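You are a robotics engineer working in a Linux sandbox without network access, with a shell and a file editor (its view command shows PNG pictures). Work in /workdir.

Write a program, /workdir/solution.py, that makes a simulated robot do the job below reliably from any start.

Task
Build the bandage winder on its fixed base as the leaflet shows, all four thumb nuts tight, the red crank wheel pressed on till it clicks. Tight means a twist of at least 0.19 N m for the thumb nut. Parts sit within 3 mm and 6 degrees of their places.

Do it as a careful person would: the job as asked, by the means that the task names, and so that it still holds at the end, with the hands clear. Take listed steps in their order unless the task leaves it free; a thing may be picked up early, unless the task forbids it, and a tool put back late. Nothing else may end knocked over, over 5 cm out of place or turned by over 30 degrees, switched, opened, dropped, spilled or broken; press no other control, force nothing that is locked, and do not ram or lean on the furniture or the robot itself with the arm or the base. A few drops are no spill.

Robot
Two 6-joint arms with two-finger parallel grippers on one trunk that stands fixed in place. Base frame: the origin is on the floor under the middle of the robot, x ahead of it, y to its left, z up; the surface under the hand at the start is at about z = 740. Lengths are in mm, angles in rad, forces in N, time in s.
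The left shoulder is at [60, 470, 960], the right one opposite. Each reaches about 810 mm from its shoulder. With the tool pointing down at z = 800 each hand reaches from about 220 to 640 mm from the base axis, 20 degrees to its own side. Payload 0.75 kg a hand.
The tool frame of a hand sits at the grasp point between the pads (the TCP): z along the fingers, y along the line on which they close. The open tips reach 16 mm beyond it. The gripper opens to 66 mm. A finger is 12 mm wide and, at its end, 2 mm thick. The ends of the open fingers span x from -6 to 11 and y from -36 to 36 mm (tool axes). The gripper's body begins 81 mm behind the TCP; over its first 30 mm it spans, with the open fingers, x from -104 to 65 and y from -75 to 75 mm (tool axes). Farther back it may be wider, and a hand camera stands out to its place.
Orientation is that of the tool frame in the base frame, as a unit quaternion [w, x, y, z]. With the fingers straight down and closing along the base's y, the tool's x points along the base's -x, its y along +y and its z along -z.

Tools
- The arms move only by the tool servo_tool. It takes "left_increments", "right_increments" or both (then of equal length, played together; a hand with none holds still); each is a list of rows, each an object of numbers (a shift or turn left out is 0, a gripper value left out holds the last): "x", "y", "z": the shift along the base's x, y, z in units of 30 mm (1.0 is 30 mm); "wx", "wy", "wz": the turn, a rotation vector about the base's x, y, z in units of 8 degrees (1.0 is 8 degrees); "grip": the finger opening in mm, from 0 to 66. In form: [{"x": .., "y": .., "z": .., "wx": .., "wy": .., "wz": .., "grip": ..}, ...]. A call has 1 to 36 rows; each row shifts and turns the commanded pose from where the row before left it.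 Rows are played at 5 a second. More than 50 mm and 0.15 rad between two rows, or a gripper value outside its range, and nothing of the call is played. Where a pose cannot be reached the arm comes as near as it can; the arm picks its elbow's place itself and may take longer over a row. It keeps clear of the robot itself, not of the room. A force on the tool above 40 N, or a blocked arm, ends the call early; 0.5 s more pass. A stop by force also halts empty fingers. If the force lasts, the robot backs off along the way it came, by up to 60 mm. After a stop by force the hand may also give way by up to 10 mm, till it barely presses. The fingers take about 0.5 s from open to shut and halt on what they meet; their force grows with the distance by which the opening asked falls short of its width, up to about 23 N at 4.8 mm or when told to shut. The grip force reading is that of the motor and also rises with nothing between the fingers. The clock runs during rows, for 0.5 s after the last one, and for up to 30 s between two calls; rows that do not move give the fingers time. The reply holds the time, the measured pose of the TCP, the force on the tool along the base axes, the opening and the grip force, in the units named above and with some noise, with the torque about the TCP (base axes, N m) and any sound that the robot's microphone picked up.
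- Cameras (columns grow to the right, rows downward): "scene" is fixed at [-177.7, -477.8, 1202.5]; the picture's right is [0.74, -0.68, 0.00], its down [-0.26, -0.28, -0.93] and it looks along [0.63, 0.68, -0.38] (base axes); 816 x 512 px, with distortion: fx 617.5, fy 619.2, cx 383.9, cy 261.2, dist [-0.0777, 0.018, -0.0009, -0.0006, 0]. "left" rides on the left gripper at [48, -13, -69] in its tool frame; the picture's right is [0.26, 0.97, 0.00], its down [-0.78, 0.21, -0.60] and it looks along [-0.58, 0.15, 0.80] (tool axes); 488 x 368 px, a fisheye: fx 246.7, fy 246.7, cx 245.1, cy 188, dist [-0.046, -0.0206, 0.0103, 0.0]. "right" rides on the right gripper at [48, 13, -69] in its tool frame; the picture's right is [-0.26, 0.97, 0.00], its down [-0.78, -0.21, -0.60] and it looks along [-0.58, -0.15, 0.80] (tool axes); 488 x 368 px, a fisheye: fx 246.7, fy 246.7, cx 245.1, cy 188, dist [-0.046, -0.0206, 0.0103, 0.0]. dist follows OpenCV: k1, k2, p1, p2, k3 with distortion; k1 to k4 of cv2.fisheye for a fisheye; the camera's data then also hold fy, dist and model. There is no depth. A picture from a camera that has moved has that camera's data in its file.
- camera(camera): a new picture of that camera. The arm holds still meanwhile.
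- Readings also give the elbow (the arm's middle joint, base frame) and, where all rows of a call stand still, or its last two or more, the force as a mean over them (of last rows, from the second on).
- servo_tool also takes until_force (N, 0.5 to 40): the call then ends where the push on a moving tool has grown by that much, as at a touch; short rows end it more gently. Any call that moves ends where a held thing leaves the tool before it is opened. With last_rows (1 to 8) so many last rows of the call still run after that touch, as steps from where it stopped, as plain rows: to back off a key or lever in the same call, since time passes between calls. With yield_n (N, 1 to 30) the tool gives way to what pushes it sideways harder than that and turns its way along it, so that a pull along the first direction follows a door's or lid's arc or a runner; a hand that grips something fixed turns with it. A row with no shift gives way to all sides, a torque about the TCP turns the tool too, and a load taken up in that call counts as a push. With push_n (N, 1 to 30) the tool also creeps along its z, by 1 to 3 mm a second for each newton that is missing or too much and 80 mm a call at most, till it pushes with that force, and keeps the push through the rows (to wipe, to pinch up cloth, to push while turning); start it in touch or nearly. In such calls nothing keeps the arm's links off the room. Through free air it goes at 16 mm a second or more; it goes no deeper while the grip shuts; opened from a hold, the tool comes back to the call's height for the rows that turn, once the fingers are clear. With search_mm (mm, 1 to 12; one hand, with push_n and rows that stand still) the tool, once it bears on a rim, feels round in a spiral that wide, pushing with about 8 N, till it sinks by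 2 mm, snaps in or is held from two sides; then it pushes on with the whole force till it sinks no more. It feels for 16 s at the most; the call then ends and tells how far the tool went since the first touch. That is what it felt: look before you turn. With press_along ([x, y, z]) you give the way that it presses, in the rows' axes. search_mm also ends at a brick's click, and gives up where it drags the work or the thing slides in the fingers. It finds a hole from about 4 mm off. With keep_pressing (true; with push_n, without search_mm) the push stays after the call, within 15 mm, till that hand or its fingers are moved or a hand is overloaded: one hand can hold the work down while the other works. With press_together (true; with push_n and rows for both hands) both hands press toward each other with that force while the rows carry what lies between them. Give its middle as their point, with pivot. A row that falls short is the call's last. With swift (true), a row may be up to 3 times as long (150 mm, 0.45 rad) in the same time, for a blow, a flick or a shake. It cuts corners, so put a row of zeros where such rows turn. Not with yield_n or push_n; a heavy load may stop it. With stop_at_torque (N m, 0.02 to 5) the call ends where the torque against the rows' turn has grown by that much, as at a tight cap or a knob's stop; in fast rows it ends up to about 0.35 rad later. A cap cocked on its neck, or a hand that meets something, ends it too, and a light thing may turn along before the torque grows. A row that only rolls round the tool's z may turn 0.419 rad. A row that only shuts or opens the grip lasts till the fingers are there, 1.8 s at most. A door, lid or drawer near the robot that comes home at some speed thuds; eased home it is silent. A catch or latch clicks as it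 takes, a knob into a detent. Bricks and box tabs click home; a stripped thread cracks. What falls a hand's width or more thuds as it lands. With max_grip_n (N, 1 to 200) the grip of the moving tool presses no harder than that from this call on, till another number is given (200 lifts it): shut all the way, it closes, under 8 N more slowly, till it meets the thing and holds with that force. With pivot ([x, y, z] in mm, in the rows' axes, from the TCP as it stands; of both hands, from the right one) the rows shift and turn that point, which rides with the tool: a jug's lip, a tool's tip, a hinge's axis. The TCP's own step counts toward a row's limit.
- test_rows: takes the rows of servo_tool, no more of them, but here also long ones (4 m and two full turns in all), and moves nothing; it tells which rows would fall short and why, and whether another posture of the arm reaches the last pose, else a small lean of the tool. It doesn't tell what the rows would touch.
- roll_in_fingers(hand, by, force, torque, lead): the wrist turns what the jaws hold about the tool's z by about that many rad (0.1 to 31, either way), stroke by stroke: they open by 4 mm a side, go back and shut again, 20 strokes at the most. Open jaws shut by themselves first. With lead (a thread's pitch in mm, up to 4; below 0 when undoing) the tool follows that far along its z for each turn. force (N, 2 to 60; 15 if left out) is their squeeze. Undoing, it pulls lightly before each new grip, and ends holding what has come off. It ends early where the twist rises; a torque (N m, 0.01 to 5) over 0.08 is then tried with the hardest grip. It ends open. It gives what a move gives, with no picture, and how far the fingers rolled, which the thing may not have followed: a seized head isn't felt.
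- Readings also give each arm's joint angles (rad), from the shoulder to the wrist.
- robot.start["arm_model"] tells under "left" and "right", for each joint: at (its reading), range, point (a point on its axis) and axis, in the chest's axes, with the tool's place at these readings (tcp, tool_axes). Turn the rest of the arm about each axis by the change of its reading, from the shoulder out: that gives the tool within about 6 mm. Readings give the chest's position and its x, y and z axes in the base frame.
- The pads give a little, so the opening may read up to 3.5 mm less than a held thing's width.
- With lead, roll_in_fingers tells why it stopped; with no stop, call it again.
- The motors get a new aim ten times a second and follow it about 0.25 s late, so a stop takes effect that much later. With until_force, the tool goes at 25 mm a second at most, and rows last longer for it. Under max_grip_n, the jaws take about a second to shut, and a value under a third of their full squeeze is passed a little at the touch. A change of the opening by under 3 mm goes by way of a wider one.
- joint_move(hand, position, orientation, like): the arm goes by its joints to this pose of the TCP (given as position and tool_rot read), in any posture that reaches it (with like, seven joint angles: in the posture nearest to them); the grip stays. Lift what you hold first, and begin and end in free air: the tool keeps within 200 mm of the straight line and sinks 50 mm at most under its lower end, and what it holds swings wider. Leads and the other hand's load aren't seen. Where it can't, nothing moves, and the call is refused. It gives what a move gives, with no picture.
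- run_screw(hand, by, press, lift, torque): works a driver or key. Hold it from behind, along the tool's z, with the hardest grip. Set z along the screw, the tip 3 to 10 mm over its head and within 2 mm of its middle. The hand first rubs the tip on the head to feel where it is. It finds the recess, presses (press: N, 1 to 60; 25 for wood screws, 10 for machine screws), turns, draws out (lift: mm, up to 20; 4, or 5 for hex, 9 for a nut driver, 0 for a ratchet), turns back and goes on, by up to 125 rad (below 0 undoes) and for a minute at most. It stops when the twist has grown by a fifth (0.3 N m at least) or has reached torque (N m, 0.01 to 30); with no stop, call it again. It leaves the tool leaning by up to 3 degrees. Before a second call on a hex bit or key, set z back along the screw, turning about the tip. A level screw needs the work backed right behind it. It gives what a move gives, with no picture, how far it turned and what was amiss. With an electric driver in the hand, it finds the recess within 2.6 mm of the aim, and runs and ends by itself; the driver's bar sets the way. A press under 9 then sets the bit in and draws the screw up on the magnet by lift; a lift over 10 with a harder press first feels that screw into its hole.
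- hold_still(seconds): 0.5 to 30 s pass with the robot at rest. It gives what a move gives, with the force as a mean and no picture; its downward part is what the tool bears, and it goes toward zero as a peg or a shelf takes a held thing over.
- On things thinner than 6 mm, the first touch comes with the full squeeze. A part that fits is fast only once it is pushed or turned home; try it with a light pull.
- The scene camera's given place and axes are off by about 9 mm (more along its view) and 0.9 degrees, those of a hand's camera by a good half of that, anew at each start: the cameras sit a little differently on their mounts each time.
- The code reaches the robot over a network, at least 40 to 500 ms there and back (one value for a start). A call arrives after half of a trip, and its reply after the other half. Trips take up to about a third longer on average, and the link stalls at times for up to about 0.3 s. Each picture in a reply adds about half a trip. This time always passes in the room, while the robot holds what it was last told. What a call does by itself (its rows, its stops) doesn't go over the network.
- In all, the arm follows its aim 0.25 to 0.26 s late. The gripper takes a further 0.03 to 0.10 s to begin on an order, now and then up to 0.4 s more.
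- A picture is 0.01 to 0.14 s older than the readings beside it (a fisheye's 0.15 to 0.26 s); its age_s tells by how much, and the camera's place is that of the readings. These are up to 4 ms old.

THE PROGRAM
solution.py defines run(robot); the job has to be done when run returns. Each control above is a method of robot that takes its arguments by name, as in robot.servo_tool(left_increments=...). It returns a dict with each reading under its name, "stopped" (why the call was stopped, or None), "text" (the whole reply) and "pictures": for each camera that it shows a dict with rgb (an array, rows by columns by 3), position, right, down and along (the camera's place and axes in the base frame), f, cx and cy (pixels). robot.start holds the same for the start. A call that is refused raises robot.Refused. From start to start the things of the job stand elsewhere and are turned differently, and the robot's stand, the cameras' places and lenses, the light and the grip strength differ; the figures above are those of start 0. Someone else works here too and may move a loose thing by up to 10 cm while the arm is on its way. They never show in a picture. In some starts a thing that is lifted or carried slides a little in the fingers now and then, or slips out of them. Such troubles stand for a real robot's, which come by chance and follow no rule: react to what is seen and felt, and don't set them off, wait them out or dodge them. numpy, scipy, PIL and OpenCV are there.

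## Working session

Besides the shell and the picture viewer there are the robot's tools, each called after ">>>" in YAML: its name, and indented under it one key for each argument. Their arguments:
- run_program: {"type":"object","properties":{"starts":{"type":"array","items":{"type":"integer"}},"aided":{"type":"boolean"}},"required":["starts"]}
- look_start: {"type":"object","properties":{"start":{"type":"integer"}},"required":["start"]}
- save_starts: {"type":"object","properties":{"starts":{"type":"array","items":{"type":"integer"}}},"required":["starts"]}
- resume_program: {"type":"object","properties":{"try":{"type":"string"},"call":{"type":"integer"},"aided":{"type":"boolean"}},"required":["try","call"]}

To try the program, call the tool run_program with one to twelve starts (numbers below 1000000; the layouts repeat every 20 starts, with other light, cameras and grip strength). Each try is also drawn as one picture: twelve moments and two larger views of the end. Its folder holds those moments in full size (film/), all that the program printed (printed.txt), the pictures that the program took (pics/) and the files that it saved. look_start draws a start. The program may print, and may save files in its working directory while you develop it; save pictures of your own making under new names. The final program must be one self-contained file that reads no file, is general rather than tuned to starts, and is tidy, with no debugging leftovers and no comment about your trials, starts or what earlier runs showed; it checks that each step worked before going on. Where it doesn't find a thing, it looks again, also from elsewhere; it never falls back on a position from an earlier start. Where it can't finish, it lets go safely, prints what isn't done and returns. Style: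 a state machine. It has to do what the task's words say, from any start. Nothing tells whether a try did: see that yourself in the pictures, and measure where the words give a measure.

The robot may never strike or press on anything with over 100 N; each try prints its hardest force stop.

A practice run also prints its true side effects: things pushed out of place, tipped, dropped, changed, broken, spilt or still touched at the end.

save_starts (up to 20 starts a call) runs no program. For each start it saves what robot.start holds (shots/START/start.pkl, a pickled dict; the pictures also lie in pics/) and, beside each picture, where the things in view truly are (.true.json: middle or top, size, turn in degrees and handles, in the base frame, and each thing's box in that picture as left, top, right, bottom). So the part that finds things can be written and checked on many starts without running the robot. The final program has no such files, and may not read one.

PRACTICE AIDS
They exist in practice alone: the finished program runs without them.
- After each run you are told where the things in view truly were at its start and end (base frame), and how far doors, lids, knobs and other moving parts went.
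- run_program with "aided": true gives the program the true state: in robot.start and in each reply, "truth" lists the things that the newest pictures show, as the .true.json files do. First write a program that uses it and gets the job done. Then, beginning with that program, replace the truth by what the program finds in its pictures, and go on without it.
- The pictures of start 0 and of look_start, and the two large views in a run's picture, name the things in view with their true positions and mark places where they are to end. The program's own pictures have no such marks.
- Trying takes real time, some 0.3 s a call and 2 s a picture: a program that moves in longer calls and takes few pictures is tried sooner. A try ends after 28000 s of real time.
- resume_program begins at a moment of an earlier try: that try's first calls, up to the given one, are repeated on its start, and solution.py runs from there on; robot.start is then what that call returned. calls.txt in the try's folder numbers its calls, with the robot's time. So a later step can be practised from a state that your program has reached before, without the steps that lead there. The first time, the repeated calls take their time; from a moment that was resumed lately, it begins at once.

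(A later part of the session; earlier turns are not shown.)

```bash
cd /workdir; cat src/e_world.py
```

```text
# ---------------------------------------------------------------------------------------------
# The things on the table: finding them and keeping track of them
# ---------------------------------------------------------------------------------------------
KIT = dict(plate=1, rack=1, cheek=2, roller=3, bearing=2, spindle=1, bar=2, nut=4, wheel=1)
# How a thing is found: its material, the heights at which that shows, the height of its origin,
# and the turns at which its footprint is tried.
Sign = namedtuple("Sign", "kind material heights level yaws")
SIGNS = (Sign("plate", "brown", (17,), PLATE_HEIGHT, range(0, 90, 6)),
         Sign("roller", "cream", (22,), RACK_AXIS["roller"], range(0, 180, 5)),
         Sign("roller", "cream", (9,), 7, range(0, 180, 5)),
         Sign("cheek", "blue", (12, 32, 52), 0, range(0, 180, 5)),
         Sign("bar", "wood", (2, 10), 0, range(0, 180, 5)),
         Sign("wheel", "red", (3, 16), 0, (0,)),
         Sign("bearing", "brass", (2, 7, 15), 0, (0,)),
         Sign("nut", "black", (3, 13), 0, (0,)))
# Turns that leave the footprint much the same, so that only a closer look tells them apart.
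TURNS = dict(plate=(0, 90, 180, 270), rack=(0,), cheek=(0, 180), roller=(0,), bearing=range(0, 180, 30),
             spindle=(0, 180), bar=(0,), nut=(0,), wheel=range(0, 360, 20))
LEAST_SHARE = dict(plate=0.65, rack=0.2, cheek=0.66, roller=0.45, bearing=0.35, spindle=0.3, bar=0.55, nut=0.55, wheel=0.42)
CELL = 2.0
AREA_X, AREA_Y = np.arange(180, 860, CELL), np.arange(-560, 660, CELL)


def cells(points):
    """Row and column of points in a map of the table."""
    return (np.clip(np.rint((points[..., 1] - AREA_Y[0]) / CELL), 0, len(AREA_Y) - 1).astype(int),
            np.clip(np.rint((points[..., 0] - AREA_X[0]) / CELL), 0, len(AREA_X) - 1).astype(int))


def fill(image, points, value):
    """Fills the convex hull of points (column, row)."""
    cv2.fillConvexPoly(image, cv2.convexHull(np.rint(points * 8).astype(np.int32)), value, shift=3)


@functools.cache
def stencil(sign, yaw):
    """A filter that answers 1 to the footprint of a thing with nothing of its colour around it."""
    model = MODELS[sign.kind]
    half = int(model.radius / CELL) + 8
    inner = np.zeros((2 * half + 1,) * 2, np.uint8)
    for solid in model.solids:
        if solid.material == MATERIAL[sign.material]:
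            fill(inner, apply(turn("z", yaw), solid.points)[:, :2] / CELL + half, 1)
    ring = cv2.dilate(inner, disc(6)) - cv2.dilate(inner, disc(2))
    return (inner / inner.sum() - ring / ring.sum()).astype(np.float32)


class Part(Frame):
    """state is "unseen", "loose", "held" or "mounted"."""

    def __init__(self, belief, kind):
        super().__init__(belief, MODELS[kind])
        self.kind, self.state = kind, "unseen"
        self.unturned = None        # its pose in a skewed hand, in case the fingers have not lined it up

    def lay(self, T, sigma):
        self.put(None, T, sigma, shift(*T[:3, 3]))
        self.state = "loose"

    def nudge(self, sigma):
        """It may have been moved by about that much."""
        self.belief.P[self.slots, self.slots] += np.diag((sigma / np.maximum(self.sigma, 1e-9)) ** 2)

    def put_down(self, sigma):
        self.lay(flat(*self.T[:2, 3], TABLE - self.model.underside, heading(self.T)), sigma)

    def hold(self, arm, T, slide=1.0):
        self.put(arm.hand, T, sigmas((2 * slide, 0.4, 2 * slide), (1.0, 3 * slide, 1.0)), shift(*PAD))
        self.state, arm.load = "held", self

    def mount(self, plate, T):
        self.put(plate, T, sigmas(1.5, 2))
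        self.state = "mounted"


class Plan:
    """A picture laid flat on the table, to search for footprints in."""

    REACH = 340

    def __init__(self, picture):
        self.picture, self.levels = picture, {}
        x, y = picture.T[:2, 3]
        self.xs, self.ys = AREA_X[np.abs(AREA_X - x) < self.REACH], AREA_Y[np.abs(AREA_Y - y) < self.REACH]

    def read(self, image, height):
        if height not in self.levels:
            x, y = np.meshgrid(self.xs, self.ys)
            points = np.c_[x.ravel(), y.ravel(), np.full(x.size, TABLE + height)]
            self.levels[height] = self.picture.pixels(points).reshape(*x.shape, 2)
        return self.picture.read(image.astype(np.float32), self.levels[height])

    def candidates(self, sign, free):
        """The likeliest poses of a thing among the free pixels, best first."""
        likeness = ramp(self.picture.like(sign.material), 0.3, 0.7) * free
        shown = np.min([self.read(likeness, height) for height in sign.heights], axis=0)
        area, found = np.sum(stencil(sign, 0) > 0), []
        _, labels = cv2.connectedComponents(cv2.dilate((shown > 0.5).astype(np.uint8), disc(4)))
        for label, (rows, columns) in enumerate(find_objects(labels), 1):
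            patch = shown[rows, columns] * (labels[rows, columns] == label)
            for _ in range(3):
                if patch.sum() < 0.3 * area:
                    break
                scores = np.array([cv2.filter2D(patch, -1, stencil(sign, yaw), borderType=cv2.BORDER_CONSTANT)
                                   for yaw in sign.yaws])
                turned, row, column = best = np.unravel_index(scores.argmax(), scores.shape)
                if scores[best] < 0.3:
                    break
                T = flat(self.xs[columns][column], self.ys[rows][row], TABLE + sign.level, sign.yaws[turned])
                found.append((scores[best], T))
                taken = np.zeros(patch.shape, np.uint8)
                fill(taken, (apply(T, MODELS[sign.kind].points)[:, :2] - (self.xs[columns][0], self.ys[rows][0])) / CELL, 1)
                patch = patch * (cv2.dilate(taken, disc(3)) == 0)
        return [T for _, T in sorted(found, key=lambda item: -item[0])]


class World:
    def __init__(self, robot):
        self.belief = Belief()
        self.arms = self.left, self.right = [Arm(robot, self.belief, side) for side in ("left", "right")]
        self.parts = [Part(self.belief, kind) for kind, count in KIT.items() for _ in range(count)]
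        self.plate, self.rack = self.parts[:2]
        self.trial, self.decoys = Frame(self.belief), []
        self.strangers = np.zeros((len(AREA_Y), len(AREA_X)), np.float32)

    def of(self, kind, state):
        return [part for part in self.parts if part.kind == kind and part.state == state]

    def known(self):
        return [part for part in self.parts if part.state != "unseen"]

    def hiding(self, arm):
        other = self.left if arm is self.right else self.right
        return self.known() + arm.fingers + other.fingers + [other.body]

    def look(self, arm, search=True):
        """Takes a picture, and learns from it where the hand and the things are."""
        picture = arm.snap()
        if self.plate.state != "unseen" and Outline(picture, self.plate, arm.fingers).doubt() > 7:
            self.anchor(arm, picture)
        fit = self.track(arm, picture)
        if search:
            self.search(arm, picture)
        return fit

    def anchor(self, arm, picture):
        """Brings a hand that is badly known to terms with the plate."""
        free = picture.valid & ~picture.cover(arm.fingers, 2)
        for T in Plan(picture).candidates(SIGNS[0], free)[:1]:
            quarter = 90 * round((heading(self.plate.T) - heading(T)) / 90)
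            self.trial.model = self.plate.model
            self.trial.put(picture.camera, inv(picture.T) @ T @ turn("z", quarter), sigmas(10, 4))
            fit = Fit(picture, [self.trial], arm.fingers, 20)
            share, seen = fit.share(self.trial), self.trial.local
            note("anchor", share)
            fit.undo()
            if share > 0.55:
                self.belief.align(self.plate, self.trial.put(picture.camera, seen))

    def track(self, arm, picture):
        """Fits all known things; those that are plainly not where they were become unseen."""
        bodies, hiding = self.known(), self.hiding(arm)
        if arm.load:
            self.refit_load(arm, picture)
        fit = Fit(picture, bodies, hiding)
        poor = [body for body in fit.outlines if fit.match(body) < 0.3]
        if poor:
            fit.undo()
            for body in poor:
                if body.state == "loose" and body is not self.plate and self.gone(picture, body, hiding):
                    body.state = "unseen"
            fit = Fit(picture, [body for body in bodies if body not in poor], self.hiding(arm))
        fit.keep()
        return fit

    def unsettle(self, part):
        """Taking a part may have nudged those around it."""
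        for other in self.known():
            if other.state == "loose" and other is not self.plate and norm(other.T[:2, 3] - part.T[:2, 3]) < part.model.radius + 50:
                other.nudge(on_table(2.5, 1.5))

    def find_mounted(self, arm, picture, part, places):
        """Takes the best fitting of several poses on the plate as that of a part, and tells how well it fits."""
        results = []
        for place in places:
            part.mount(self.plate, place)
            fit = Fit(picture, [part], self.hiding(arm))
            results.append((fit.match(part), place))
            fit.undo()
        part.mount(self.plate, max(results, key=lambda result: result[0])[1])
        fit = Fit(picture, [part], self.hiding(arm))
        fit.keep()
        return fit.match(part)

    def refit_load(self, arm, picture):
        """A held part may have slid or swung in the fingers since it was last seen."""
        part, before, results = arm.load, arm.load.local, []
        guesses = [(swing, slide, shift(*PAD) @ turn("y", swing) @ shift(*-PAD) @ before) for swing, slide
                   in ((0, 0.3), (0, 1), (3, 1), (-3, 1), (7, 1), (-7, 1), (12, 1.5), (-12, 1.5), (18, 2), (-18, 2), (0, 4))]
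        if part.unturned is not None:
            way = gap(shift(*-PAD) @ before, shift(*-PAD) @ part.unturned)[3:]
            guesses += [(0, 2, shift(*PAD) @ pose(rotation=rotation(way * share)) @ shift(*-PAD) @ before) for share in (0.25, 0.5, 0.75, 1)]
        for swing, slide, guess in guesses:
            part.hold(arm, guess, slide)
            fit = Fit(picture, [part], self.hiding(arm))
            results.append((0.75 * fit.match(part) + 0.25 * fit.share(part) - 0.003 * abs(swing), part.local))
            fit.undo()
            if results[-1][0] > 0.72:
                break
        share, found = max(results, key=lambda result: result[0])
        note("load", np.array([r[0] for r in results]), gap(before, found) / sigmas(1, 1))
        part.hold(arm, found if share > 0.3 else before, 0.3)

    @staticmethod
    def colour(picture, body, hiding):
        """The share of a body that is in view, and how much that looks as it should."""
        pixels = picture.pixels(apply(body.T, body.model.skin[::1 + len(body.model.skin) // 150]))
        _, owner, material, _ = picture.render([body] + [other for other in hiding if other is not body], pixels)
        shown = (owner == 0) & picture.inside(pixels)
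        if not shown.any():
            return 0.0, 0.0
        column, row = np.rint(pixels[shown]).astype(int).T
        return shown.sum() / max(np.sum(picture.render([body], pixels)[1] == 0), 1), picture.likeness[material[shown], row, column].mean()

    def gone(self, picture, body, hiding):
        shown, colour = self.colour(picture, body, hiding)
        return shown > 0.6 and colour < 0.4 and norm(body.T[:3, 3] - picture.T[:3, 3]) < 380

    def search(self, arm, picture):
        """Looks for the things that are unseen."""
        plan = Plan(picture)
        for sign in SIGNS:
            wanted = len(self.of(sign.kind, "unseen"))
            if wanted and (sign.kind == "plate" or self.plate.state != "unseen"):
                free = picture.valid & ~picture.cover(self.hiding(arm), 1)
                for T in plan.candidates(sign, free)[:wanted + 2]:
                    for part in self.of(sign.kind, "unseen")[:1]:
                        self.identify(arm, picture, part, [T], on_table(4, 4 if len(sign.yaws) > 1 else 12))
            if sign.kind == "roller":
                self.search_rack(arm, picture)

    def search_rack(self, arm, picture):
        """The rack shows little of itself and the spindle has no colour, so the rollers lead to both."""
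        def in_notch(rack, part):
            x, y, _ = apply(inv(rack), part.T[:3, 3])
            return np.abs(x - np.array(RACK_NOTCHES)).min() < 8 and abs(y) < 15

        racked = [part for part in self.of("roller", "loose") if part.T[2, 3] > TABLE + 15]
        if racked and (self.rack.state == "unseen" or not all(in_notch(self.rack.T, part) for part in racked)):
            places = [racked[-1].T @ shift(-x, 0, -RACK_AXIS["roller"]) for x in RACK_NOTCHES]
            counts = [sum(in_notch(T, part) for part in racked) for T in places]
            self.identify(arm, picture, self.rack, [T for T, count in zip(places, counts) if count == max(counts)], on_table(2, 1))
            for bar in self.of("bar", "loose"):
                bar.state = "unseen" if self.overlaps(bar) else "loose"
        for kind in RACK_AXIS if self.rack.state == "loose" else ():
            for part in self.of(kind, "unseen")[:1]:
                self.identify(arm, picture, part, [self.rack.T @ shift(x, 0, RACK_AXIS[kind]) for x in range(-100, 101, 40)], on_table(2.5, 1.5))

    def identify(self, arm, picture, part, places, sigma, strictness=1.0):
        """Takes the place and turn that fit best, if they fit well, as those of a thing."""
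        part.state = "unseen"
        hiding, results = self.hiding(arm), []
        places = [T for T in places if not any(kind == part.kind and norm(T[:2, 3] - spot) < 15 for kind, spot in self.decoys)]
        for T in [place @ turn("z", yaw) for place in places for yaw in TURNS[part.kind]]:
            part.lay(T, sigma)
            if not self.overlaps(part):
                results.append((self.colour(picture, part, hiding), T))
        least_shown = 0.25 if part is self.rack else 0.55
        poses = [T for (shown, _), T in sorted(results, key=lambda result: -result[0][1]) if shown > least_shown]
        results = []
        for T in poses[:2 if part.kind == "wheel" else 8]:
            part.lay(T, sigma)
            fit = Fit(picture, [part], hiding, 20 if part is self.plate else 10)
            shown, colour = self.colour(picture, part, hiding)
            results.append((fit.share(part, 0), shown, colour - self.halo(picture, part, hiding), part.T, inv(picture.T) @ part.T))
            fit.undo()
        share, shown, colour, T, seen = max(results, key=lambda result: result[0], default=(0, 0, 0, None, None))
        if results: note("identify", part.kind, [round(b[0], 2) for b in results], T[:2, 3].round(), round(shown, 2), round(colour, 2))
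        least_colour = 0.35 if part.kind in ("bearing", "rack") else 0.45
        if share > strictness * LEAST_SHARE[part.kind] and shown > least_shown and colour > strictness * least_colour:
            part.lay(T, on_table(40, 12))
            self.belief.align(part, self.trial.put(picture.camera, seen))
            Fit(picture, [part], hiding, 4).keep()
        else:
            part.state = "unseen"

    @staticmethod
    def halo(picture, part, hiding):
        """What it counts against a small part that its colour goes on around it."""
        if part.kind not in ("bearing", "nut"):
            return 0.0
        ring = picture.cover([part], 5) & ~picture.cover([part], 2) & ~picture.cover(hiding, 2) & picture.valid
        spill = picture.likeness[part.model.solids[0].material][ring].sum() / (ring.sum() + 1)
        return float(spill) * (10 if part.kind == "bearing" else 2)

    def overlaps(self, part):
        """Whether the middle of a thing lies within the bounds of another."""
        middle = apply(part.T, part.model.middle)
        for other in self.known():
            if other is not part and not (other is self.rack and part.kind in RACK_AXIS) and part is not self.rack:
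                point = apply(inv(other.T), middle)
                if np.all((point > other.model.points.min(axis=0) - 4) & (point < other.model.points.max(axis=0) + 4)):
                    return True
        return False

    def map_strangers(self, pictures):
        """Heights of the coloured things that are no parts of the kit."""
        x, y = np.meshgrid(AREA_X[::2], AREA_Y[::2])
        heights = np.array([10, 30, 50, 70, 90])
        votes = np.zeros((len(heights), *x.shape))
        for picture in pictures:
            rgb = picture.rgb + 0.03
            tint = np.log(rgb.max(axis=2) / rgb.min(axis=2))
            vote = np.where(tint > 0.25, 1.0 * ~picture.cover(self.known(), 5), -9.0 * (tint < 0.1) * (rgb[..., 1] > 0.6))
            for level, height in zip(votes, heights):
                pixels = picture.pixels(np.c_[x.ravel(), y.ravel(), np.full(x.size, TABLE + height)]).reshape(*x.shape, 2)
                level += picture.read((vote * picture.valid).astype(np.float32), pixels, cv2.INTER_NEAREST)
        solid = [cv2.morphologyEx((level > 1.5).astype(np.uint8), cv2.MORPH_OPEN, disc(1)) for level in votes]
        tops = np.max(solid * (heights + 15)[:, None, None], axis=0).astype(np.float32)
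        self.strangers = cv2.resize(tops, self.strangers.shape[::-1], interpolation=cv2.INTER_NEAREST)
```

```bash
cd /workdir; cat src/f_plan.py
```

```text
# ---------------------------------------------------------------------------------------------
# Choosing an arm, a grasp and, where one grasp will not do, a place to put a part down in between
# ---------------------------------------------------------------------------------------------
TILTS = (0, 10, 20, 27, 34, 40, 45, 49, -10, -20, -28, -35, -41, -46)
HALF_TURNS = turn("z", [0, 180])
ALL_TURNS = turn("z", range(0, 360, 10))
ROLLS = turn("y", [0, -12, 12, -24, 24])
ONCE = turn("z", [0])
# How a part is handled: its width between the fingers; the spots at which it is gripped, each with
# what speaks against seating it so; the hand's yaws; the turns that leave the part the same on the
# table and in its seat; and the points that go into the seat.
Handling = namedtuple("Handling", "width spots yaws lying seated feet")
HOLES, JOURNALS, MIDDLE = [(a * STUD_PLACE, 0, 0) for a in BOTH], [(0, a * STUD_PLACE, 0) for a in BOTH], [(0, 0, 0)]
HANDLING = dict(
    cheek=Handling(15.8, [(-12, 0, 44, 0), (15, 0, 44, 0.3), (-36, 0, 44, 1.5), (-64, 0, 44, 9), (64, 0, 44, 9)],
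                   (0, 180), ONCE, ONCE, HOLES),
    roller=Handling(13.8, [(0, 0, 1, 0), (0, -20, 1, 0.3), (0, 20, 1, 0.3)], (90, 270), ROLLS,
                    np.vstack([half @ ROLLS for half in HALF_TURNS]), JOURNALS),
    bearing=Handling(22.8, [(0, 0, 10, 0), (-7, 0, 13, 0.8), (7, 0, 13, 0.8)], (0, 180), ONCE, HALF_TURNS,
                     [(a * 11, 0, 0) for a in BOTH]),
    spindle=Handling(14.6, [(0, -5, 1, 0), (0, -25, 1, 0.3), (0, 15, 1, 0.3)], (90, 270), ROLLS, ROLLS, JOURNALS),
    bar=Handling(15.8, [(0, 0, 9.5, 0)] + [(a * x, 0, 9.5, cost) for x, cost in ((20, 0.3), (42, 2), (66, 9)) for a in BOTH],
                 (0, 180), ONCE, HALF_TURNS, HOLES),
    nut=Handling(24.6, [(0, 0, 11, 0)], (0,), ALL_TURNS, ALL_TURNS, MIDDLE),
    wheel=Handling(51.8, [(0, 0, 11, 0)], (0,), ALL_TURNS, ALL_TURNS, MIDDLE))
PICK_GAP, RELEASE_GAP = 14.0, 8.0       # by so much the fingers open wider than the part
# goal is the hand's pose to take a part with, and grasp the same in the part's axes once the fingers
# have lined it up; direct tells whether the part goes straight to its seat.
Route = namedtuple("Route", "cost arm goal opening grasp direct skewed")


@functools.cache
def grasps(kind):
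    """Poses of the hand in the axes of a part, and what speaks against taking it and seating it so."""
    handling, poses, costs = HANDLING[kind], [], []
    for (*spot, cost), yaw, tilt in itertools.product(handling.spots, handling.yaws, TILTS):
        poses.append(flat(*spot, yaw) @ turn("y", -tilt) @ DOWN @ shift(*-PAD))
        costs.append((tilt / 40) ** 2 + np.array([0.1 * cost, cost]))
    return np.array(poses), *np.transpose(costs)


def backed(T, distance):
    """Poses of the hand, drawn back halfway between straight up and its own axis."""
    way = (0, 0, 1) - T[..., :3, 2]
    T = T.copy()
    T[..., :3, 3] += distance * way / np.linalg.norm(way, axis=-1, keepdims=True)
    return T


def skew(T, lean, yaw):
    """Poses of the hand, leaned toward a finger and turned about the upright, both about the pads."""
    about = spin("z", np.arctan2(-T[..., 0, 1], T[..., 1, 1]))
    about[..., :3, 3] = T[..., :3, :3] @ PAD + T[..., :3, 3]
    return about @ shift(z=0.1 * abs(lean)) @ turn("z", yaw) @ turn("x", lean) @ inv(about) @ T


class Room:
    """The heights of all that stands on the table, but for one part."""

    MARGINS = (2, 4, 6, 9, 14, 24)

    def __init__(self, world, without):
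        tops = np.zeros_like(world.strangers)
        for part in world.known():
            own = np.zeros_like(tops)
            for solid in sorted(part.model.solids, key=lambda solid: apply(part.T, solid.points)[:, 2].max()):
                points = apply(part.T, solid.points)
                fill(own, (points[:, :2] - (AREA_X[0], AREA_Y[0])) / CELL, points[:, 2].max() - TABLE)
            if part.state == "loose":
                world.strangers[cv2.dilate(own, disc(6)) > 0] = 0
            if part is not without:
                tops = np.maximum(tops, own)
        self.tops, self.strangers = (np.dstack([cv2.dilate(heights, disc(int(margin / CELL) - 1)) for margin in self.MARGINS])
                                     for heights in (tops, world.strangers))

    def clearance(self, points, maps):
        """By how much points clear the things in maps, up to the widest margin."""
        (rows, columns), heights = cells(points), points[..., 2] - TABLE
        widest, clearance = maps[rows, columns, -1], np.full(heights.shape, float(self.MARGINS[-1]))
        near = (widest > 0) & (heights - widest < self.MARGINS[-1])
        tops = maps[rows[near], columns[near]]
        clearance[near] = np.minimum(self.MARGINS, np.where(tops > 0, heights[near, None] - tops, np.inf)).max(axis=1)
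        return clearance

    def crowding(self, poses, points):
        """What speaks against a hand at each of the poses."""
        points, body = apply(poses, points), points[:, 2] < -20
        parts, strangers = self.clearance(points, self.tops), self.clearance(points, self.strangers).min(axis=1)
        parts[:, body] = np.minimum(parts[:, body], points[:, body, 2] - TABLE) - 3
        parts = parts.min(axis=1)
        return np.where(parts > 0.5, 3 / np.maximum(parts, 0.5), np.inf) + 6 * ramp(strangers, 24, 0) ** 2


class Planner:
    """Plans for one part that is to go to a seat, into which it sinks by depth."""

    DETOUR = 2.5

    def __init__(self, world, part, seat, depth):
        self.world, self.part, self.seat, self.depth, self.room = world, part, seat, depth, Room(world, part)
        self.handling = HANDLING[part.kind]
        self.grasps, self.oddness, unfitness = grasps(part.kind)
        self.onward = {arm: self.seating(arm, self.grasps).min(axis=1) + unfitness for arm in world.arms}

    def costs(self, arm, poses, opening, way=(0, 0, 30), crowded=True):
        """What speaks against hand poses at which a part is gripped or let go; way is where the part comes from."""
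        flats = poses.reshape(-1, 4, 4)
        costs = arm.strain(flats) + 5 * flats[:, 2, 1] ** 2
        chosen = np.flatnonzero(np.isfinite(costs))
        flats, points = flats[chosen], arm.points(opening)
        costs[chosen] += 0.3 * np.maximum(arm.strain(shift(*way) @ flats), arm.strain(backed(flats, 50)))
        if crowded and len(chosen):
            costs[chosen] += np.maximum(*[self.room.crowding(backed(flats, back), points) for back in (0, 30)])
        return costs.reshape(poses.shape[:-2])

    def taking(self, T, grasps):
        """Hand poses (grasps x turns) that take the part from T."""
        return (T @ self.handling.lying)[..., None, :, :, :] @ grasps[:, None]

    def seating(self, arm, grasps):
        """What speaks against the hand poses (grasps x turns) that put the part into its seat."""
        poses = self.seat @ self.handling.seated @ grasps[:, None]
        costs = self.costs(arm, poses, self.handling.width + RELEASE_GAP, self.seat[:3, 2] * (self.depth + 10))
        if self.part.kind == "nut":
            costs = costs + 20 / np.maximum(np.sum(costs < 6, axis=1, keepdims=True), 0.5)
        return costs

    def stroke(self, arm, grasp):
        """The first and last yaw of the longest clockwise turn that this grasp can give a nut on its stud."""
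        yaws = np.arange(360, -360, -5)
        free = self.costs(arm, self.seat @ turn("z", yaws) @ grasp, self.handling.width + PICK_GAP) < 6
        runs = [list(run) for is_free, run in itertools.groupby(range(len(yaws)), free.__getitem__) if is_free]
        if not runs:
            raise Trouble("the hand cannot turn the nut")
        return yaws[max(runs, key=len)][[0, -1]]

    def routes(self, lean=0, yaw=0):
        skewed = bool(lean or yaw)
        poses = skew(self.taking(self.part.T, self.grasps), lean, yaw)
        opening = (self.handling.width + 14 * abs(np.sin(yaw * DEG))) / np.cos(yaw * DEG) + PICK_GAP
        detour = self.DETOUR + min(costs.min() for costs in self.onward.values()) + (lean / 20) ** 2 + (yaw / 25) ** 2
        for arm in self.world.arms:
            costs = self.costs(arm, poses, min(opening, OPEN))
            for k, (turned, cost) in enumerate(zip(costs.argmin(axis=1), costs.min(axis=1))):
                taken = arm, poses[k, turned], min(opening, OPEN), self.grasps[k]
                if not skewed:
                    yield Route(cost + self.onward[arm][k], *taken, True, skewed)
                if self.part.kind not in RACK_AXIS:
                    yield Route(cost + self.oddness[k] + detour, *taken, False, skewed)

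    def route(self, skewed):
        """The best route with a hand that is square to the part, or with one that is skewed."""
        yaws = (0, -15, 15, -30, 30, -45, 45) if len(self.handling.lying) == 1 else (0,)
        skews = itertools.product((0, -10, 10, -20, 20, -28, 28), yaws) if skewed else [(0, 0)]
        routes = sorted((route for angles in skews for route in self.routes(*angles)), key=lambda route: route.cost)
        for route in routes[:8]:
            if not np.isfinite(route.cost) or route.direct or np.isfinite(self.stopover(route.arm, route.grasp)[0]):
                return route
        return next(route for route in routes if route.direct)

    def stopover(self, arm, grasp):
        """A free place on the table that this grasp reaches and a better one takes the part on from."""
        yaws = range(0, 360, 30) if len(self.handling.lying) < len(ALL_TURNS) else [0]
        places = np.array([flat(x, y, TABLE - self.part.model.underside, yaw)
                           for x in range(290, 600, 30) for y in range(-280, 420, 30) for yaw in yaws])
        outline = apply(places, self.part.model.skin[::3]) * (1, 1, 0) + (0, 0, TABLE)
        room = np.minimum(self.room.clearance(outline, self.room.tops), self.room.clearance(outline, self.room.strangers)).min(axis=1)
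        free = (room >= 9) & (outline[..., 0].min(axis=1) > 255)
        places, tightness = places[free], 1.5 * ramp(room[free], 24, 9)
        useful = [(other, np.argsort(costs)[:6]) for other, costs in self.onward.items()]

        def totals(places, crowded):
            opening = self.handling.width + PICK_GAP
            here = self.costs(arm, places[:, None] @ self.handling.lying @ grasp, opening, crowded=crowded)
            on = [(self.costs(other, self.taking(places[:, None], self.grasps[best]), opening, crowded=crowded).min(axis=2)
                   + self.onward[other][best]).min(axis=1) for other, best in useful]
            return here + np.min(on, axis=0)[:, None]

        likely = np.argsort(totals(places, False).min(axis=1) + tightness + np.arange(len(places)) * 0.013 % 0.1)[:30]
        costs = totals(places[likely], True) + tightness[likely, None]
        place, turned = np.unravel_index(costs.argmin(), costs.shape)
        return costs[place, turned], places[likely[place]] @ self.handling.lying[turned]


def vantage(arms, point, yaw):
    """An arm and a pose of its hand that has a point in view, if it can be from about that side."""
    yaws, tilts = (grid.ravel() for grid in np.meshgrid(np.arange(0, 360, 15), (-30, -15, 0, 15, 30)))
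    poses = shift(*point) @ turn("z", yaws) @ turn("y", -tilts) @ DOWN @ shift(20, 0, -190)
    costs = np.array([arm.strain(poses) - np.cos((yaws - yaw) * DEG) + (tilts / 30) ** 2 for arm in arms])
    side, best = np.unravel_index(costs.argmin(), costs.shape)
    return arms[side], poses[best]


def best_route(planners):
    """The best route for any of several like parts, and its planner.  A skewed hand is the last resort."""
    for skewed in (False, True):
        route, planner = min(((planner.route(skewed), planner) for planner in planners), key=lambda plan: plan[0].cost)
        if route.cost < 5 + Planner.DETOUR + min(costs.min() for costs in planner.onward.values()):
            break
    return route, planner
```

```bash
cd /workdir; cat src/g_job.py
```

```text
# ---------------------------------------------------------------------------------------------
# The job
# ---------------------------------------------------------------------------------------------
def view(x, y, z, yaw=0.0, tilt=0.0):
    return flat(x, y, z, yaw) @ turn("y", -tilt) @ DOWN


VIEWS = ([("left", view(*spec)) for spec in ((300, 90, 1010, -10), (410, 170, 1030, -15), (540, 340, 1000, 0),
                                             (420, 370, 1040, 0), (290, 380, 1050, 5))]
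         + [("right", view(*spec)) for spec in ((300, -20, 1010, 20), (430, -110, 1020, 20), (530, -230, 1000, 10),
                                                (420, -280, 1040, 0), (290, -260, 1050, 0))])
PARKED = dict(left=view(250, 430, 1000), right=view(250, -430, 1000))

# seat is the part's pose on the plate, and depth is how far it sinks into it along the seat's z.
Step = namedtuple("Step", "name kind seat depth")
SIDES = (("left", STUD_PLACE), ("right", -STUD_PLACE))
NUT_LEVEL = CHEEK_HEIGHT + BAR_HEIGHT
PITCH = 1.0
TWIST = 0.25        # N m, with a margin over the 0.19 that make a nut tight
STEPS = (
    [Step(f"{side} cheek", "cheek", shift(y=y), STUD_HEIGHT) for side, y in SIDES]
    + [Step(f"roller {i + 1}", "roller", shift(x, 0, floor + 3.85), CHEEK_HEIGHT - floor) for i, (x, floor) in enumerate(ROLLER_SLOTS)]
    + [Step(f"{side} bearing", "bearing", shift(NOTCH_X, y, NOTCH_FLOOR), CHEEK_HEIGHT - NOTCH_FLOOR) for side, y in SIDES]
    + [Step("spindle", "spindle", shift(NOTCH_X, 0, SPINDLE_HEIGHT), 11.0)]
    + [Step(f"{side} clamp bar", "bar", shift(0, y, CHEEK_HEIGHT), STUD_HEIGHT - CHEEK_HEIGHT) for side, y in SIDES]
    + [Step(f"{end} {side} nut", "nut", shift(x, y, NUT_LEVEL), STUD_HEIGHT - NUT_LEVEL)
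       for end, x in (("far", STUD_PLACE), ("near", -STUD_PLACE)) for side, y in SIDES[::-1]]
    + [Step("crank wheel", "wheel", shift(NOTCH_X, SPINDLE_STOP, SPINDLE_HEIGHT) @ turn("x", 90), SPINDLE_STOP - SPINDLE_TIP)])


class Job:
    """Each state is a method that returns the name of the next one."""

    def __init__(self, robot):
        self.world = World(robot)
        self.todo, self.failures = list(STEPS), 0
        self.arm = self.part = self.planner = self.route = self.place = self.grasp = None
        self.tight = False
        self.parked = set()

    # Helpers -----------------------------------------------------------------------------------
    @property
    def step(self):
        return self.todo[0]

    @property
    def handling(self):
        return HANDLING[self.step.kind]

    def use(self, arm):
        """Takes the other arm out of the way."""
        for other in self.world.arms:
            if other is not arm and other not in self.parked:
                other.travel(PARKED[other.side])
                self.parked.add(other)
        self.parked.discard(arm)
        self.arm = arm

    def look_from(self, arm, T):
        self.use(arm)
        arm.travel(T)
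        return self.world.look(arm)

    def holding(self, height, offset=np.eye(4)):
        """The hand's pose that has the held part at a height over its seat."""
        return self.world.plate.T @ self.place @ shift(z=height) @ offset @ inv(self.part.local)

    def feet(self):
        """How far the part's feet are from their places, in the seat's axes."""
        return apply(inv(self.world.plate.T @ self.place) @ self.part.T, self.handling.feet) - self.handling.feet

    def look_at_load(self):
        fit = self.world.look(self.arm, search=False)
        note("  look", fit.match(self.part), fit.match(self.world.plate), self.arm.width, self.feet().ravel() if self.place is not None else "")
        if (fit.match(self.part) < 0.2 and self.place is not None) or self.arm.width < self.handling.width - 5:
            raise Trouble(f"the {self.part.kind} is not in the fingers as it should be")

    def hover(self, height):
        """Moves the part over its seat, and again while friction leaves it off to a side."""
        for _ in range(3):
            self.arm.move(self.holding(height), 8)
            note("  hover", self.feet().ravel())
            if np.abs(self.feet()[:, :2]).max() < 0.9:
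                break

    def rub(self, height, radius, yaw):
        """Rubs the held part in widening circles, so that it finds its way in."""
        rows = np.arange(1, 33)
        sizes = np.minimum(rows / 26, (33 - rows) / 5)
        offsets = [flat(radius * size * np.cos(row * np.pi / 4), radius * size * np.sin(row * np.pi / 4), 0,
                        yaw * size * np.sin(row * 0.4 * np.pi)) for row, size in zip(rows, sizes)]
        joints = self.arm.joints(self.holding(height, np.array(offsets + offsets[-1:] * 2)))
        if self.step.kind == "wheel":
            self.arm.push(joints)
        else:
            self.arm.send(joints + self.arm.BAND * (0, 1, 0, 0, 0, 0))
        note("  rubbed", self.feet().ravel())

    def round_stud(self, height, start, end, pace=8.0):
        """Joint angles that take the hand round a nut's stud from one yaw to another, by pace degrees a row."""
        rows = np.arange(int(abs(end - start) / pace) + 3)
        speeds = np.minimum(1 + np.minimum(rows, rows[::-1]), 3)
        yaws = start + (end - start) * np.cumsum(speeds) / speeds.sum()
        return self.arm.joints(self.world.plate.T @ self.step.seat @ shift(z=height) @ turn("z", yaws) @ self.grasp)

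    def approach(self, grasp):
        """Brings the open fingers round a part that is on the plate."""
        arm, part = self.arm, self.part
        arm.travel(backed(part.T @ grasp, 35), grip=self.handling.width + PICK_GAP)
        self.world.look(arm, search=False)
        arm.move(backed(part.T @ grasp, 7), 8)
        arm.push(arm.line(part.T @ grasp, 4))

    def let_go(self):
        self.arm.grip(self.handling.width + RELEASE_GAP)
        self.arm.load = None

    # States: finding things --------------------------------------------------------------------
    def survey(self):
        """Looks over the table.  The plate has to be found before other things can be placed."""
        world, views, pictures = self.world, list(VIEWS), []
        for count, (side, T) in enumerate(views):
            picture = self.look_from(getattr(world, side), T).picture
            if world.plate.state != "unseen":
                picture.camera = SimpleNamespace(T=picture.T)
                pictures.append(picture)
            elif count < len(VIEWS):
                views.insert(max(len(views) - 5, count + 2), (side, shift(30, 0, 10) @ T))
        if world.plate.state == "unseen":
            raise Trouble("the base was not found")
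        world.map_strangers(pictures)
        note("unseen", [p.kind for p in world.parts if p.state == "unseen"], world.plate.T[:2, 3])
        return "choose"

    def search(self):
        """Looks for a missing part from other places, first where such a part was last seen."""
        world, kind = self.world, self.step.kind
        last = min(world.of(kind, "unseen"), key=lambda part: norm(part.T[:2, 3] - self.arm.T[:2, 3])).T[:3, 3]
        views = [(getattr(world, side), shift(20, 25 - 50 * (self.failures % 2), -45) @ T) for side, T in VIEWS]
        views.sort(key=lambda view: norm(view[1][:2, 3] + (40, 0) - last[:2]))
        for arm, T in [vantage(world.arms, last, 90 * self.failures + yaw) for yaw in (0, 180) if last.any()] + views:
            self.look_from(arm, T)
            if world.of(kind, "loose"):
                return "choose"
        world.decoys.clear()
        raise Trouble(f"no {kind} was found")

    # States: taking a part ---------------------------------------------------------------------
    def choose(self):
        if not self.todo:
            return "inspect"
        world, step = self.world, self.step
        planners = [Planner(world, part, world.plate.T @ step.seat, step.depth) for part in world.of(step.kind, "loose")]
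        if not planners:
            return "search"
        self.route, self.planner = best_route(planners)
        note("route", step.name, self.route.cost, self.route.arm.side, self.route.direct, self.route.skewed, self.route.goal[:3, 3], self.route.goal[:3, 2])
        if not np.isfinite(self.route.cost):
            raise Trouble(f"no grasp reaches a {step.kind}")
        self.part, self.place, self.tight = self.planner.part, None, False
        self.use(self.route.arm)
        return "pick"

    def pick(self):
        world, arm, part, goal = self.world, self.arm, self.part, self.route.goal
        width, planned = self.handling.width, part.T
        arm.travel(backed(goal, 70), grip=self.route.opening)
        picture = world.look(arm, search=False).picture
        before = part.T
        world.identify(arm, picture, part, [before], on_table(3, 6), 0.72)
        if part.state != "loose":
            world.decoys.append((part.kind, before[:2, 3]))
        world.search(arm, picture)
        change = gap(planned, part.T)
        note("  seen", part.state, change / sigmas(1, 1))
        symmetric = len(self.handling.lying) == len(ALL_TURNS)
        if part.state != "loose" or norm(change[:3]) > 12 or (norm(change[3:]) > 15 * DEG and not symmetric):
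            raise Trouble(f"the {part.kind} is not where it was")
        relative = inv(part.T) @ shift(*change[:3]) @ goal if symmetric else inv(planned) @ goal
        arm.move(backed(part.T @ relative, 24), 15)
        fit = world.look(arm, search=False)
        note("  near", fit.match(part), gap(arm.T, backed(part.T @ relative, 24)) / sigmas(1, 1))
        if part.state != "loose" or fit.match(part) < 0.3:
            raise Trouble(f"the {part.kind} is not where it was")
        arm.move(backed(part.T @ relative, 7), 8)
        arm.push(arm.line(part.T @ relative, 4))
        note("  at", gap(arm.T, part.T @ relative) / sigmas(1, 1))
        arm.grip(0)
        note("  width", arm.width, arm.reply[arm.side + "_grip_force"])
        if not width - 4.5 < arm.width < (self.route.opening - 1 if self.route.skewed else width + 1.5):
            raise Trouble(f"the fingers missed the {part.kind}")
        slip = inv(shift(*PAD)) @ inv(arm.T) @ part.T @ relative @ shift(*PAD)
        slip = shift(*PAD) @ twist(gap(np.eye(4), slip) * (1, 0, 1, 0, 1, 0)) @ shift(*-PAD)
        part.hold(arm, slip @ inv(relative if part.kind == "wheel" else self.route.grasp))
        part.unturned = slip @ inv(relative) if self.route.skewed and len(self.handling.lying) == 1 else None
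        world.unsettle(part)
        arm.move(shift(z=30) @ arm.T, 8)
        return "carry" if self.route.direct else "stop_over"

    def stop_over(self):
        """Puts the part down where a better grasp can take it."""
        arm, part = self.arm, self.part
        self.place, self.failures = None, self.failures + 1
        cost, place = self.planner.stopover(arm, inv(part.local))
        note("stopover", cost, place[:3, 3], heading(place))
        arm.travel(shift(z=25) @ place @ inv(part.local))
        self.look_at_load()
        arm.move(shift(z=7) @ place @ inv(part.local), 8)
        arm.push(arm.line(shift(z=-1.5) @ place @ inv(part.local), 4))
        note("  down", gap(part.T, place) / sigmas(1, 1))
        self.let_go()
        part.put_down(on_table(2, 2))
        arm.move(backed(arm.T, 50))
        self.world.look(arm)
        return "choose"

    # States: putting a part in -----------------------------------------------------------------
    def carry(self):
        arm, step = self.arm, self.step
        costs = self.planner.seating(arm, inv(self.part.local)[None])[0]
        note("  seating", costs.min())
        self.place = step.seat @ self.handling.seated[costs.argmin()]
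        if step.kind == "nut":
            self.place = step.seat @ turn("z", self.planner.stroke(arm, inv(self.part.local))[0])
        arm.travel(self.holding(max(step.depth + 24, STUD_HEIGHT + 20 - step.seat[2, 3])))
        self.look_at_load()
        return "insert"

    def insert(self):
        """Brings the part onto its seat and feels for the way in."""
        arm, depth, kind = self.arm, self.step.depth, self.step.kind
        lead_in, radius, yaw = dict(nut=(1.3, 2.5, 0), wheel=(2.5, 4, 0)).get(kind, (2.5, 4, 2))

        def entered():
            return self.feet()[:, 2].max() < depth - lead_in

        for _ in range(4):
            arm.move(self.holding(depth + 11), 8)
            self.look_at_load()
            self.hover(depth + 5)
            arm.push(arm.line(self.holding(depth - 6), 3))
            note("  down", self.feet().ravel(), arm.force)
            for rubbed in range(3):
                if rubbed or not entered():
                    self.rub(depth - 6, radius, yaw)
                self.look_at_load()
                if entered():
                    return dict(nut="start_nut", wheel="press_wheel").get(kind, "push_home")
            arm.push(arm.line(shift(*12 * self.planner.seat[:3, 2]) @ arm.T, 5))
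        raise Trouble(f"the {self.step.name} does not go in")

    def push_home(self):
        """Pushes in short stages, so that a part that binds is not forced but wiggled."""
        arm, overshoots = self.arm, [5, 5, 8, 8, 11]
        while overshoots:
            aim = max(self.feet()[:, 2].mean() - 18, -3)
            arm.push(arm.line(self.holding(aim), 6))
            note("  home", self.feet().ravel(), arm.force)
            height = self.feet()[:, 2].max()
            if height > max(aim + 7, 1.5):
                self.rub(max(height - 12, -overshoots[0]), 2, 1)
            elif aim > 0:
                continue
            overshoots.pop(0)
            self.look_at_load()
            if self.feet()[:, 2].max() < 5 and self.feet()[:, 2].mean() < 3.5:
                return "release"
        raise Trouble(f"the {self.step.name} does not go home")

    def start_nut(self):
        """Gives the nut its first turn, pressing it onto the thread."""
        self.grasp, start = inv(self.part.local), heading(self.place)
        first, last = self.planner.stroke(self.arm, self.grasp)
        start += 360 * round((first - start) / 360)
        note("  yaws", start, first, last)
        self.arm.push(self.round_stud(self.feet()[0, 2] - 4, start, last))
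        self.place = self.step.seat @ turn("z", last)
        return "release"

    def tighten(self):
        """Turns the nut stroke by stroke till it stands fast against the twist that is asked for."""
        world, arm, part, seat = self.world, self.arm, self.part, self.step.seat
        self.grasp = self.planner.grasps[self.planner.onward[arm].argmin()]
        first, last = self.planner.stroke(arm, self.grasp)
        height, turned, unwatched = self.feet()[0, 2], 0.0, 0.0
        note("  tighten", first, last, self.grasp[:3, 2], height)
        part.mount(world.plate, seat @ shift(z=height))
        self.approach(turn("z", first) @ self.grasp)
        while turned < 360 * (self.step.depth / PITCH + 1):
            nearly_down = height - PITCH * (first - last) / 360 < 1.6
            try:
                arm.push(self.round_stud(height - 1, first, last, 3.0 if nearly_down else 8.0), 1, 0, stop_at_torque=TWIST)
            except Trouble:
                note("  stop", arm.reply["stopped"])
            stopped, angle = arm.reply["stopped"], (first + 8 - heading(inv(world.plate.T @ seat) @ arm.T @ inv(self.grasp))) % 360 - 8
            note("  stroke", angle, height, arm.width, arm.force, arm.torque)
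            if arm.width < self.handling.width - 5:
                raise Trouble(f"the fingers lost the {self.step.name}")
            if stopped and nearly_down and angle < 15:
                self.tight = True
                break
            turned, unwatched, height = turned + max(angle, 30), unwatched + angle, height - PITCH * angle / 360
            arm.follow(self.round_stud(height, first - angle, first), 2, self.handling.width + PICK_GAP)
            if unwatched > 300 or stopped:
                part.mount(world.plate, seat @ shift(z=height))
                fit = world.look(arm, search=False)
                note("  nut", fit.match(part), self.feet().ravel(), height)
                height, unwatched = self.feet()[0, 2], 0.0
                if fit.match(part) < 0.3 or (turned > 900 and height > self.step.depth - 3.2):
                    raise Trouble(f"the {self.step.name} does not run on its thread")
                arm.move(world.plate.T @ seat @ shift(z=height) @ turn("z", first) @ self.grasp, 6)
        else:
            raise Trouble(f"the {self.step.name} does not come tight")
        return "release"

    def release(self):
        arm, part = self.arm, self.part
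        self.grasp = inv(part.T) @ arm.T
        height = max(self.feet()[:, 2].mean(), 0) if part.kind in ("nut", "wheel") else 0
        self.let_go()
        part.mount(self.world.plate, self.place @ shift(z=height))
        arm.move(backed(arm.T, 50), 10)
        return "check"

    def check(self):
        """Looks whether the part is in its seat, short of it or not there at all, if need be from several sides."""
        world, arm, part, step = self.world, self.arm, self.part, self.step
        for yaw in (None, 0, 120, 240):
            fit = world.look(arm) if yaw is None else self.look_from(*vantage([arm], self.planner.seat[:3, 3], yaw))
            match = fit.match(part)
            if match < 0.4:
                places = [self.place @ shift(z=height) for height in np.arange(0, step.depth + 2, 3)]
                match = world.find_mounted(arm, fit.picture, part, places)
            note("  mounted", match, fit.match(world.plate), self.feet().ravel())
            if match > 0.3 and np.abs(self.feet()[:, :2]).max() < 2.8:
                break
        else:
            part.state, self.place = "unseen", None
            raise Trouble(f"the {step.name} is not in its place")
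        if part.kind == "nut" and not self.tight:
            return "tighten"
        if self.feet()[:, 2].max() > 2.2:
            self.failures, self.tight = self.failures + 1, False
            return "tighten" if part.kind == "nut" else "regrip"
        self.todo.pop(0)
        self.failures, self.place = 0, None
        return "choose"

    def regrip(self):
        """Takes hold again of a part that stands short of its seat."""
        arm, part = self.arm, self.part
        self.approach(self.grasp)
        arm.grip(0)
        if abs(arm.width - self.handling.width + 1.5) > 3:
            raise Trouble(f"the fingers missed the {self.step.name}")
        part.hold(arm, inv(arm.T) @ part.T)
        return "press_wheel" if part.kind == "wheel" else "push_home"

    # States: trouble and the end ---------------------------------------------------------------
    def recover(self):
        """Finds out whether the hand still holds its part, and gets clear."""
        world, arm, part = self.world, self.arm, self.part
        at_seat = self.place is not None and np.abs(self.feet()[:, :2]).max() < 8
        height = self.feet()[:, 2].max() if at_seat else np.inf
        if arm.load and arm.width > self.handling.width - 5:
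            if part.kind in ("nut", "wheel") and height < self.step.depth - 1.5:
                return "release"
            arm.push(arm.line(self.holding(self.step.depth + 15) if height < self.step.depth + 10 else shift(z=20) @ arm.T, 6))
            return "stop_over"
        if arm.load and height < self.step.depth + 10:
            return "release"
        if arm.load:
            part.put_down(on_table(5, 5))
            part.state, arm.load, self.place = "unseen", None, None
        arm.grip(max(arm.width + 6, self.handling.width + RELEASE_GAP))
        arm.move(backed(arm.T, 40), 10)
        if self.place is not None:
            return "check"
        world.look(arm)
        return "choose"
```

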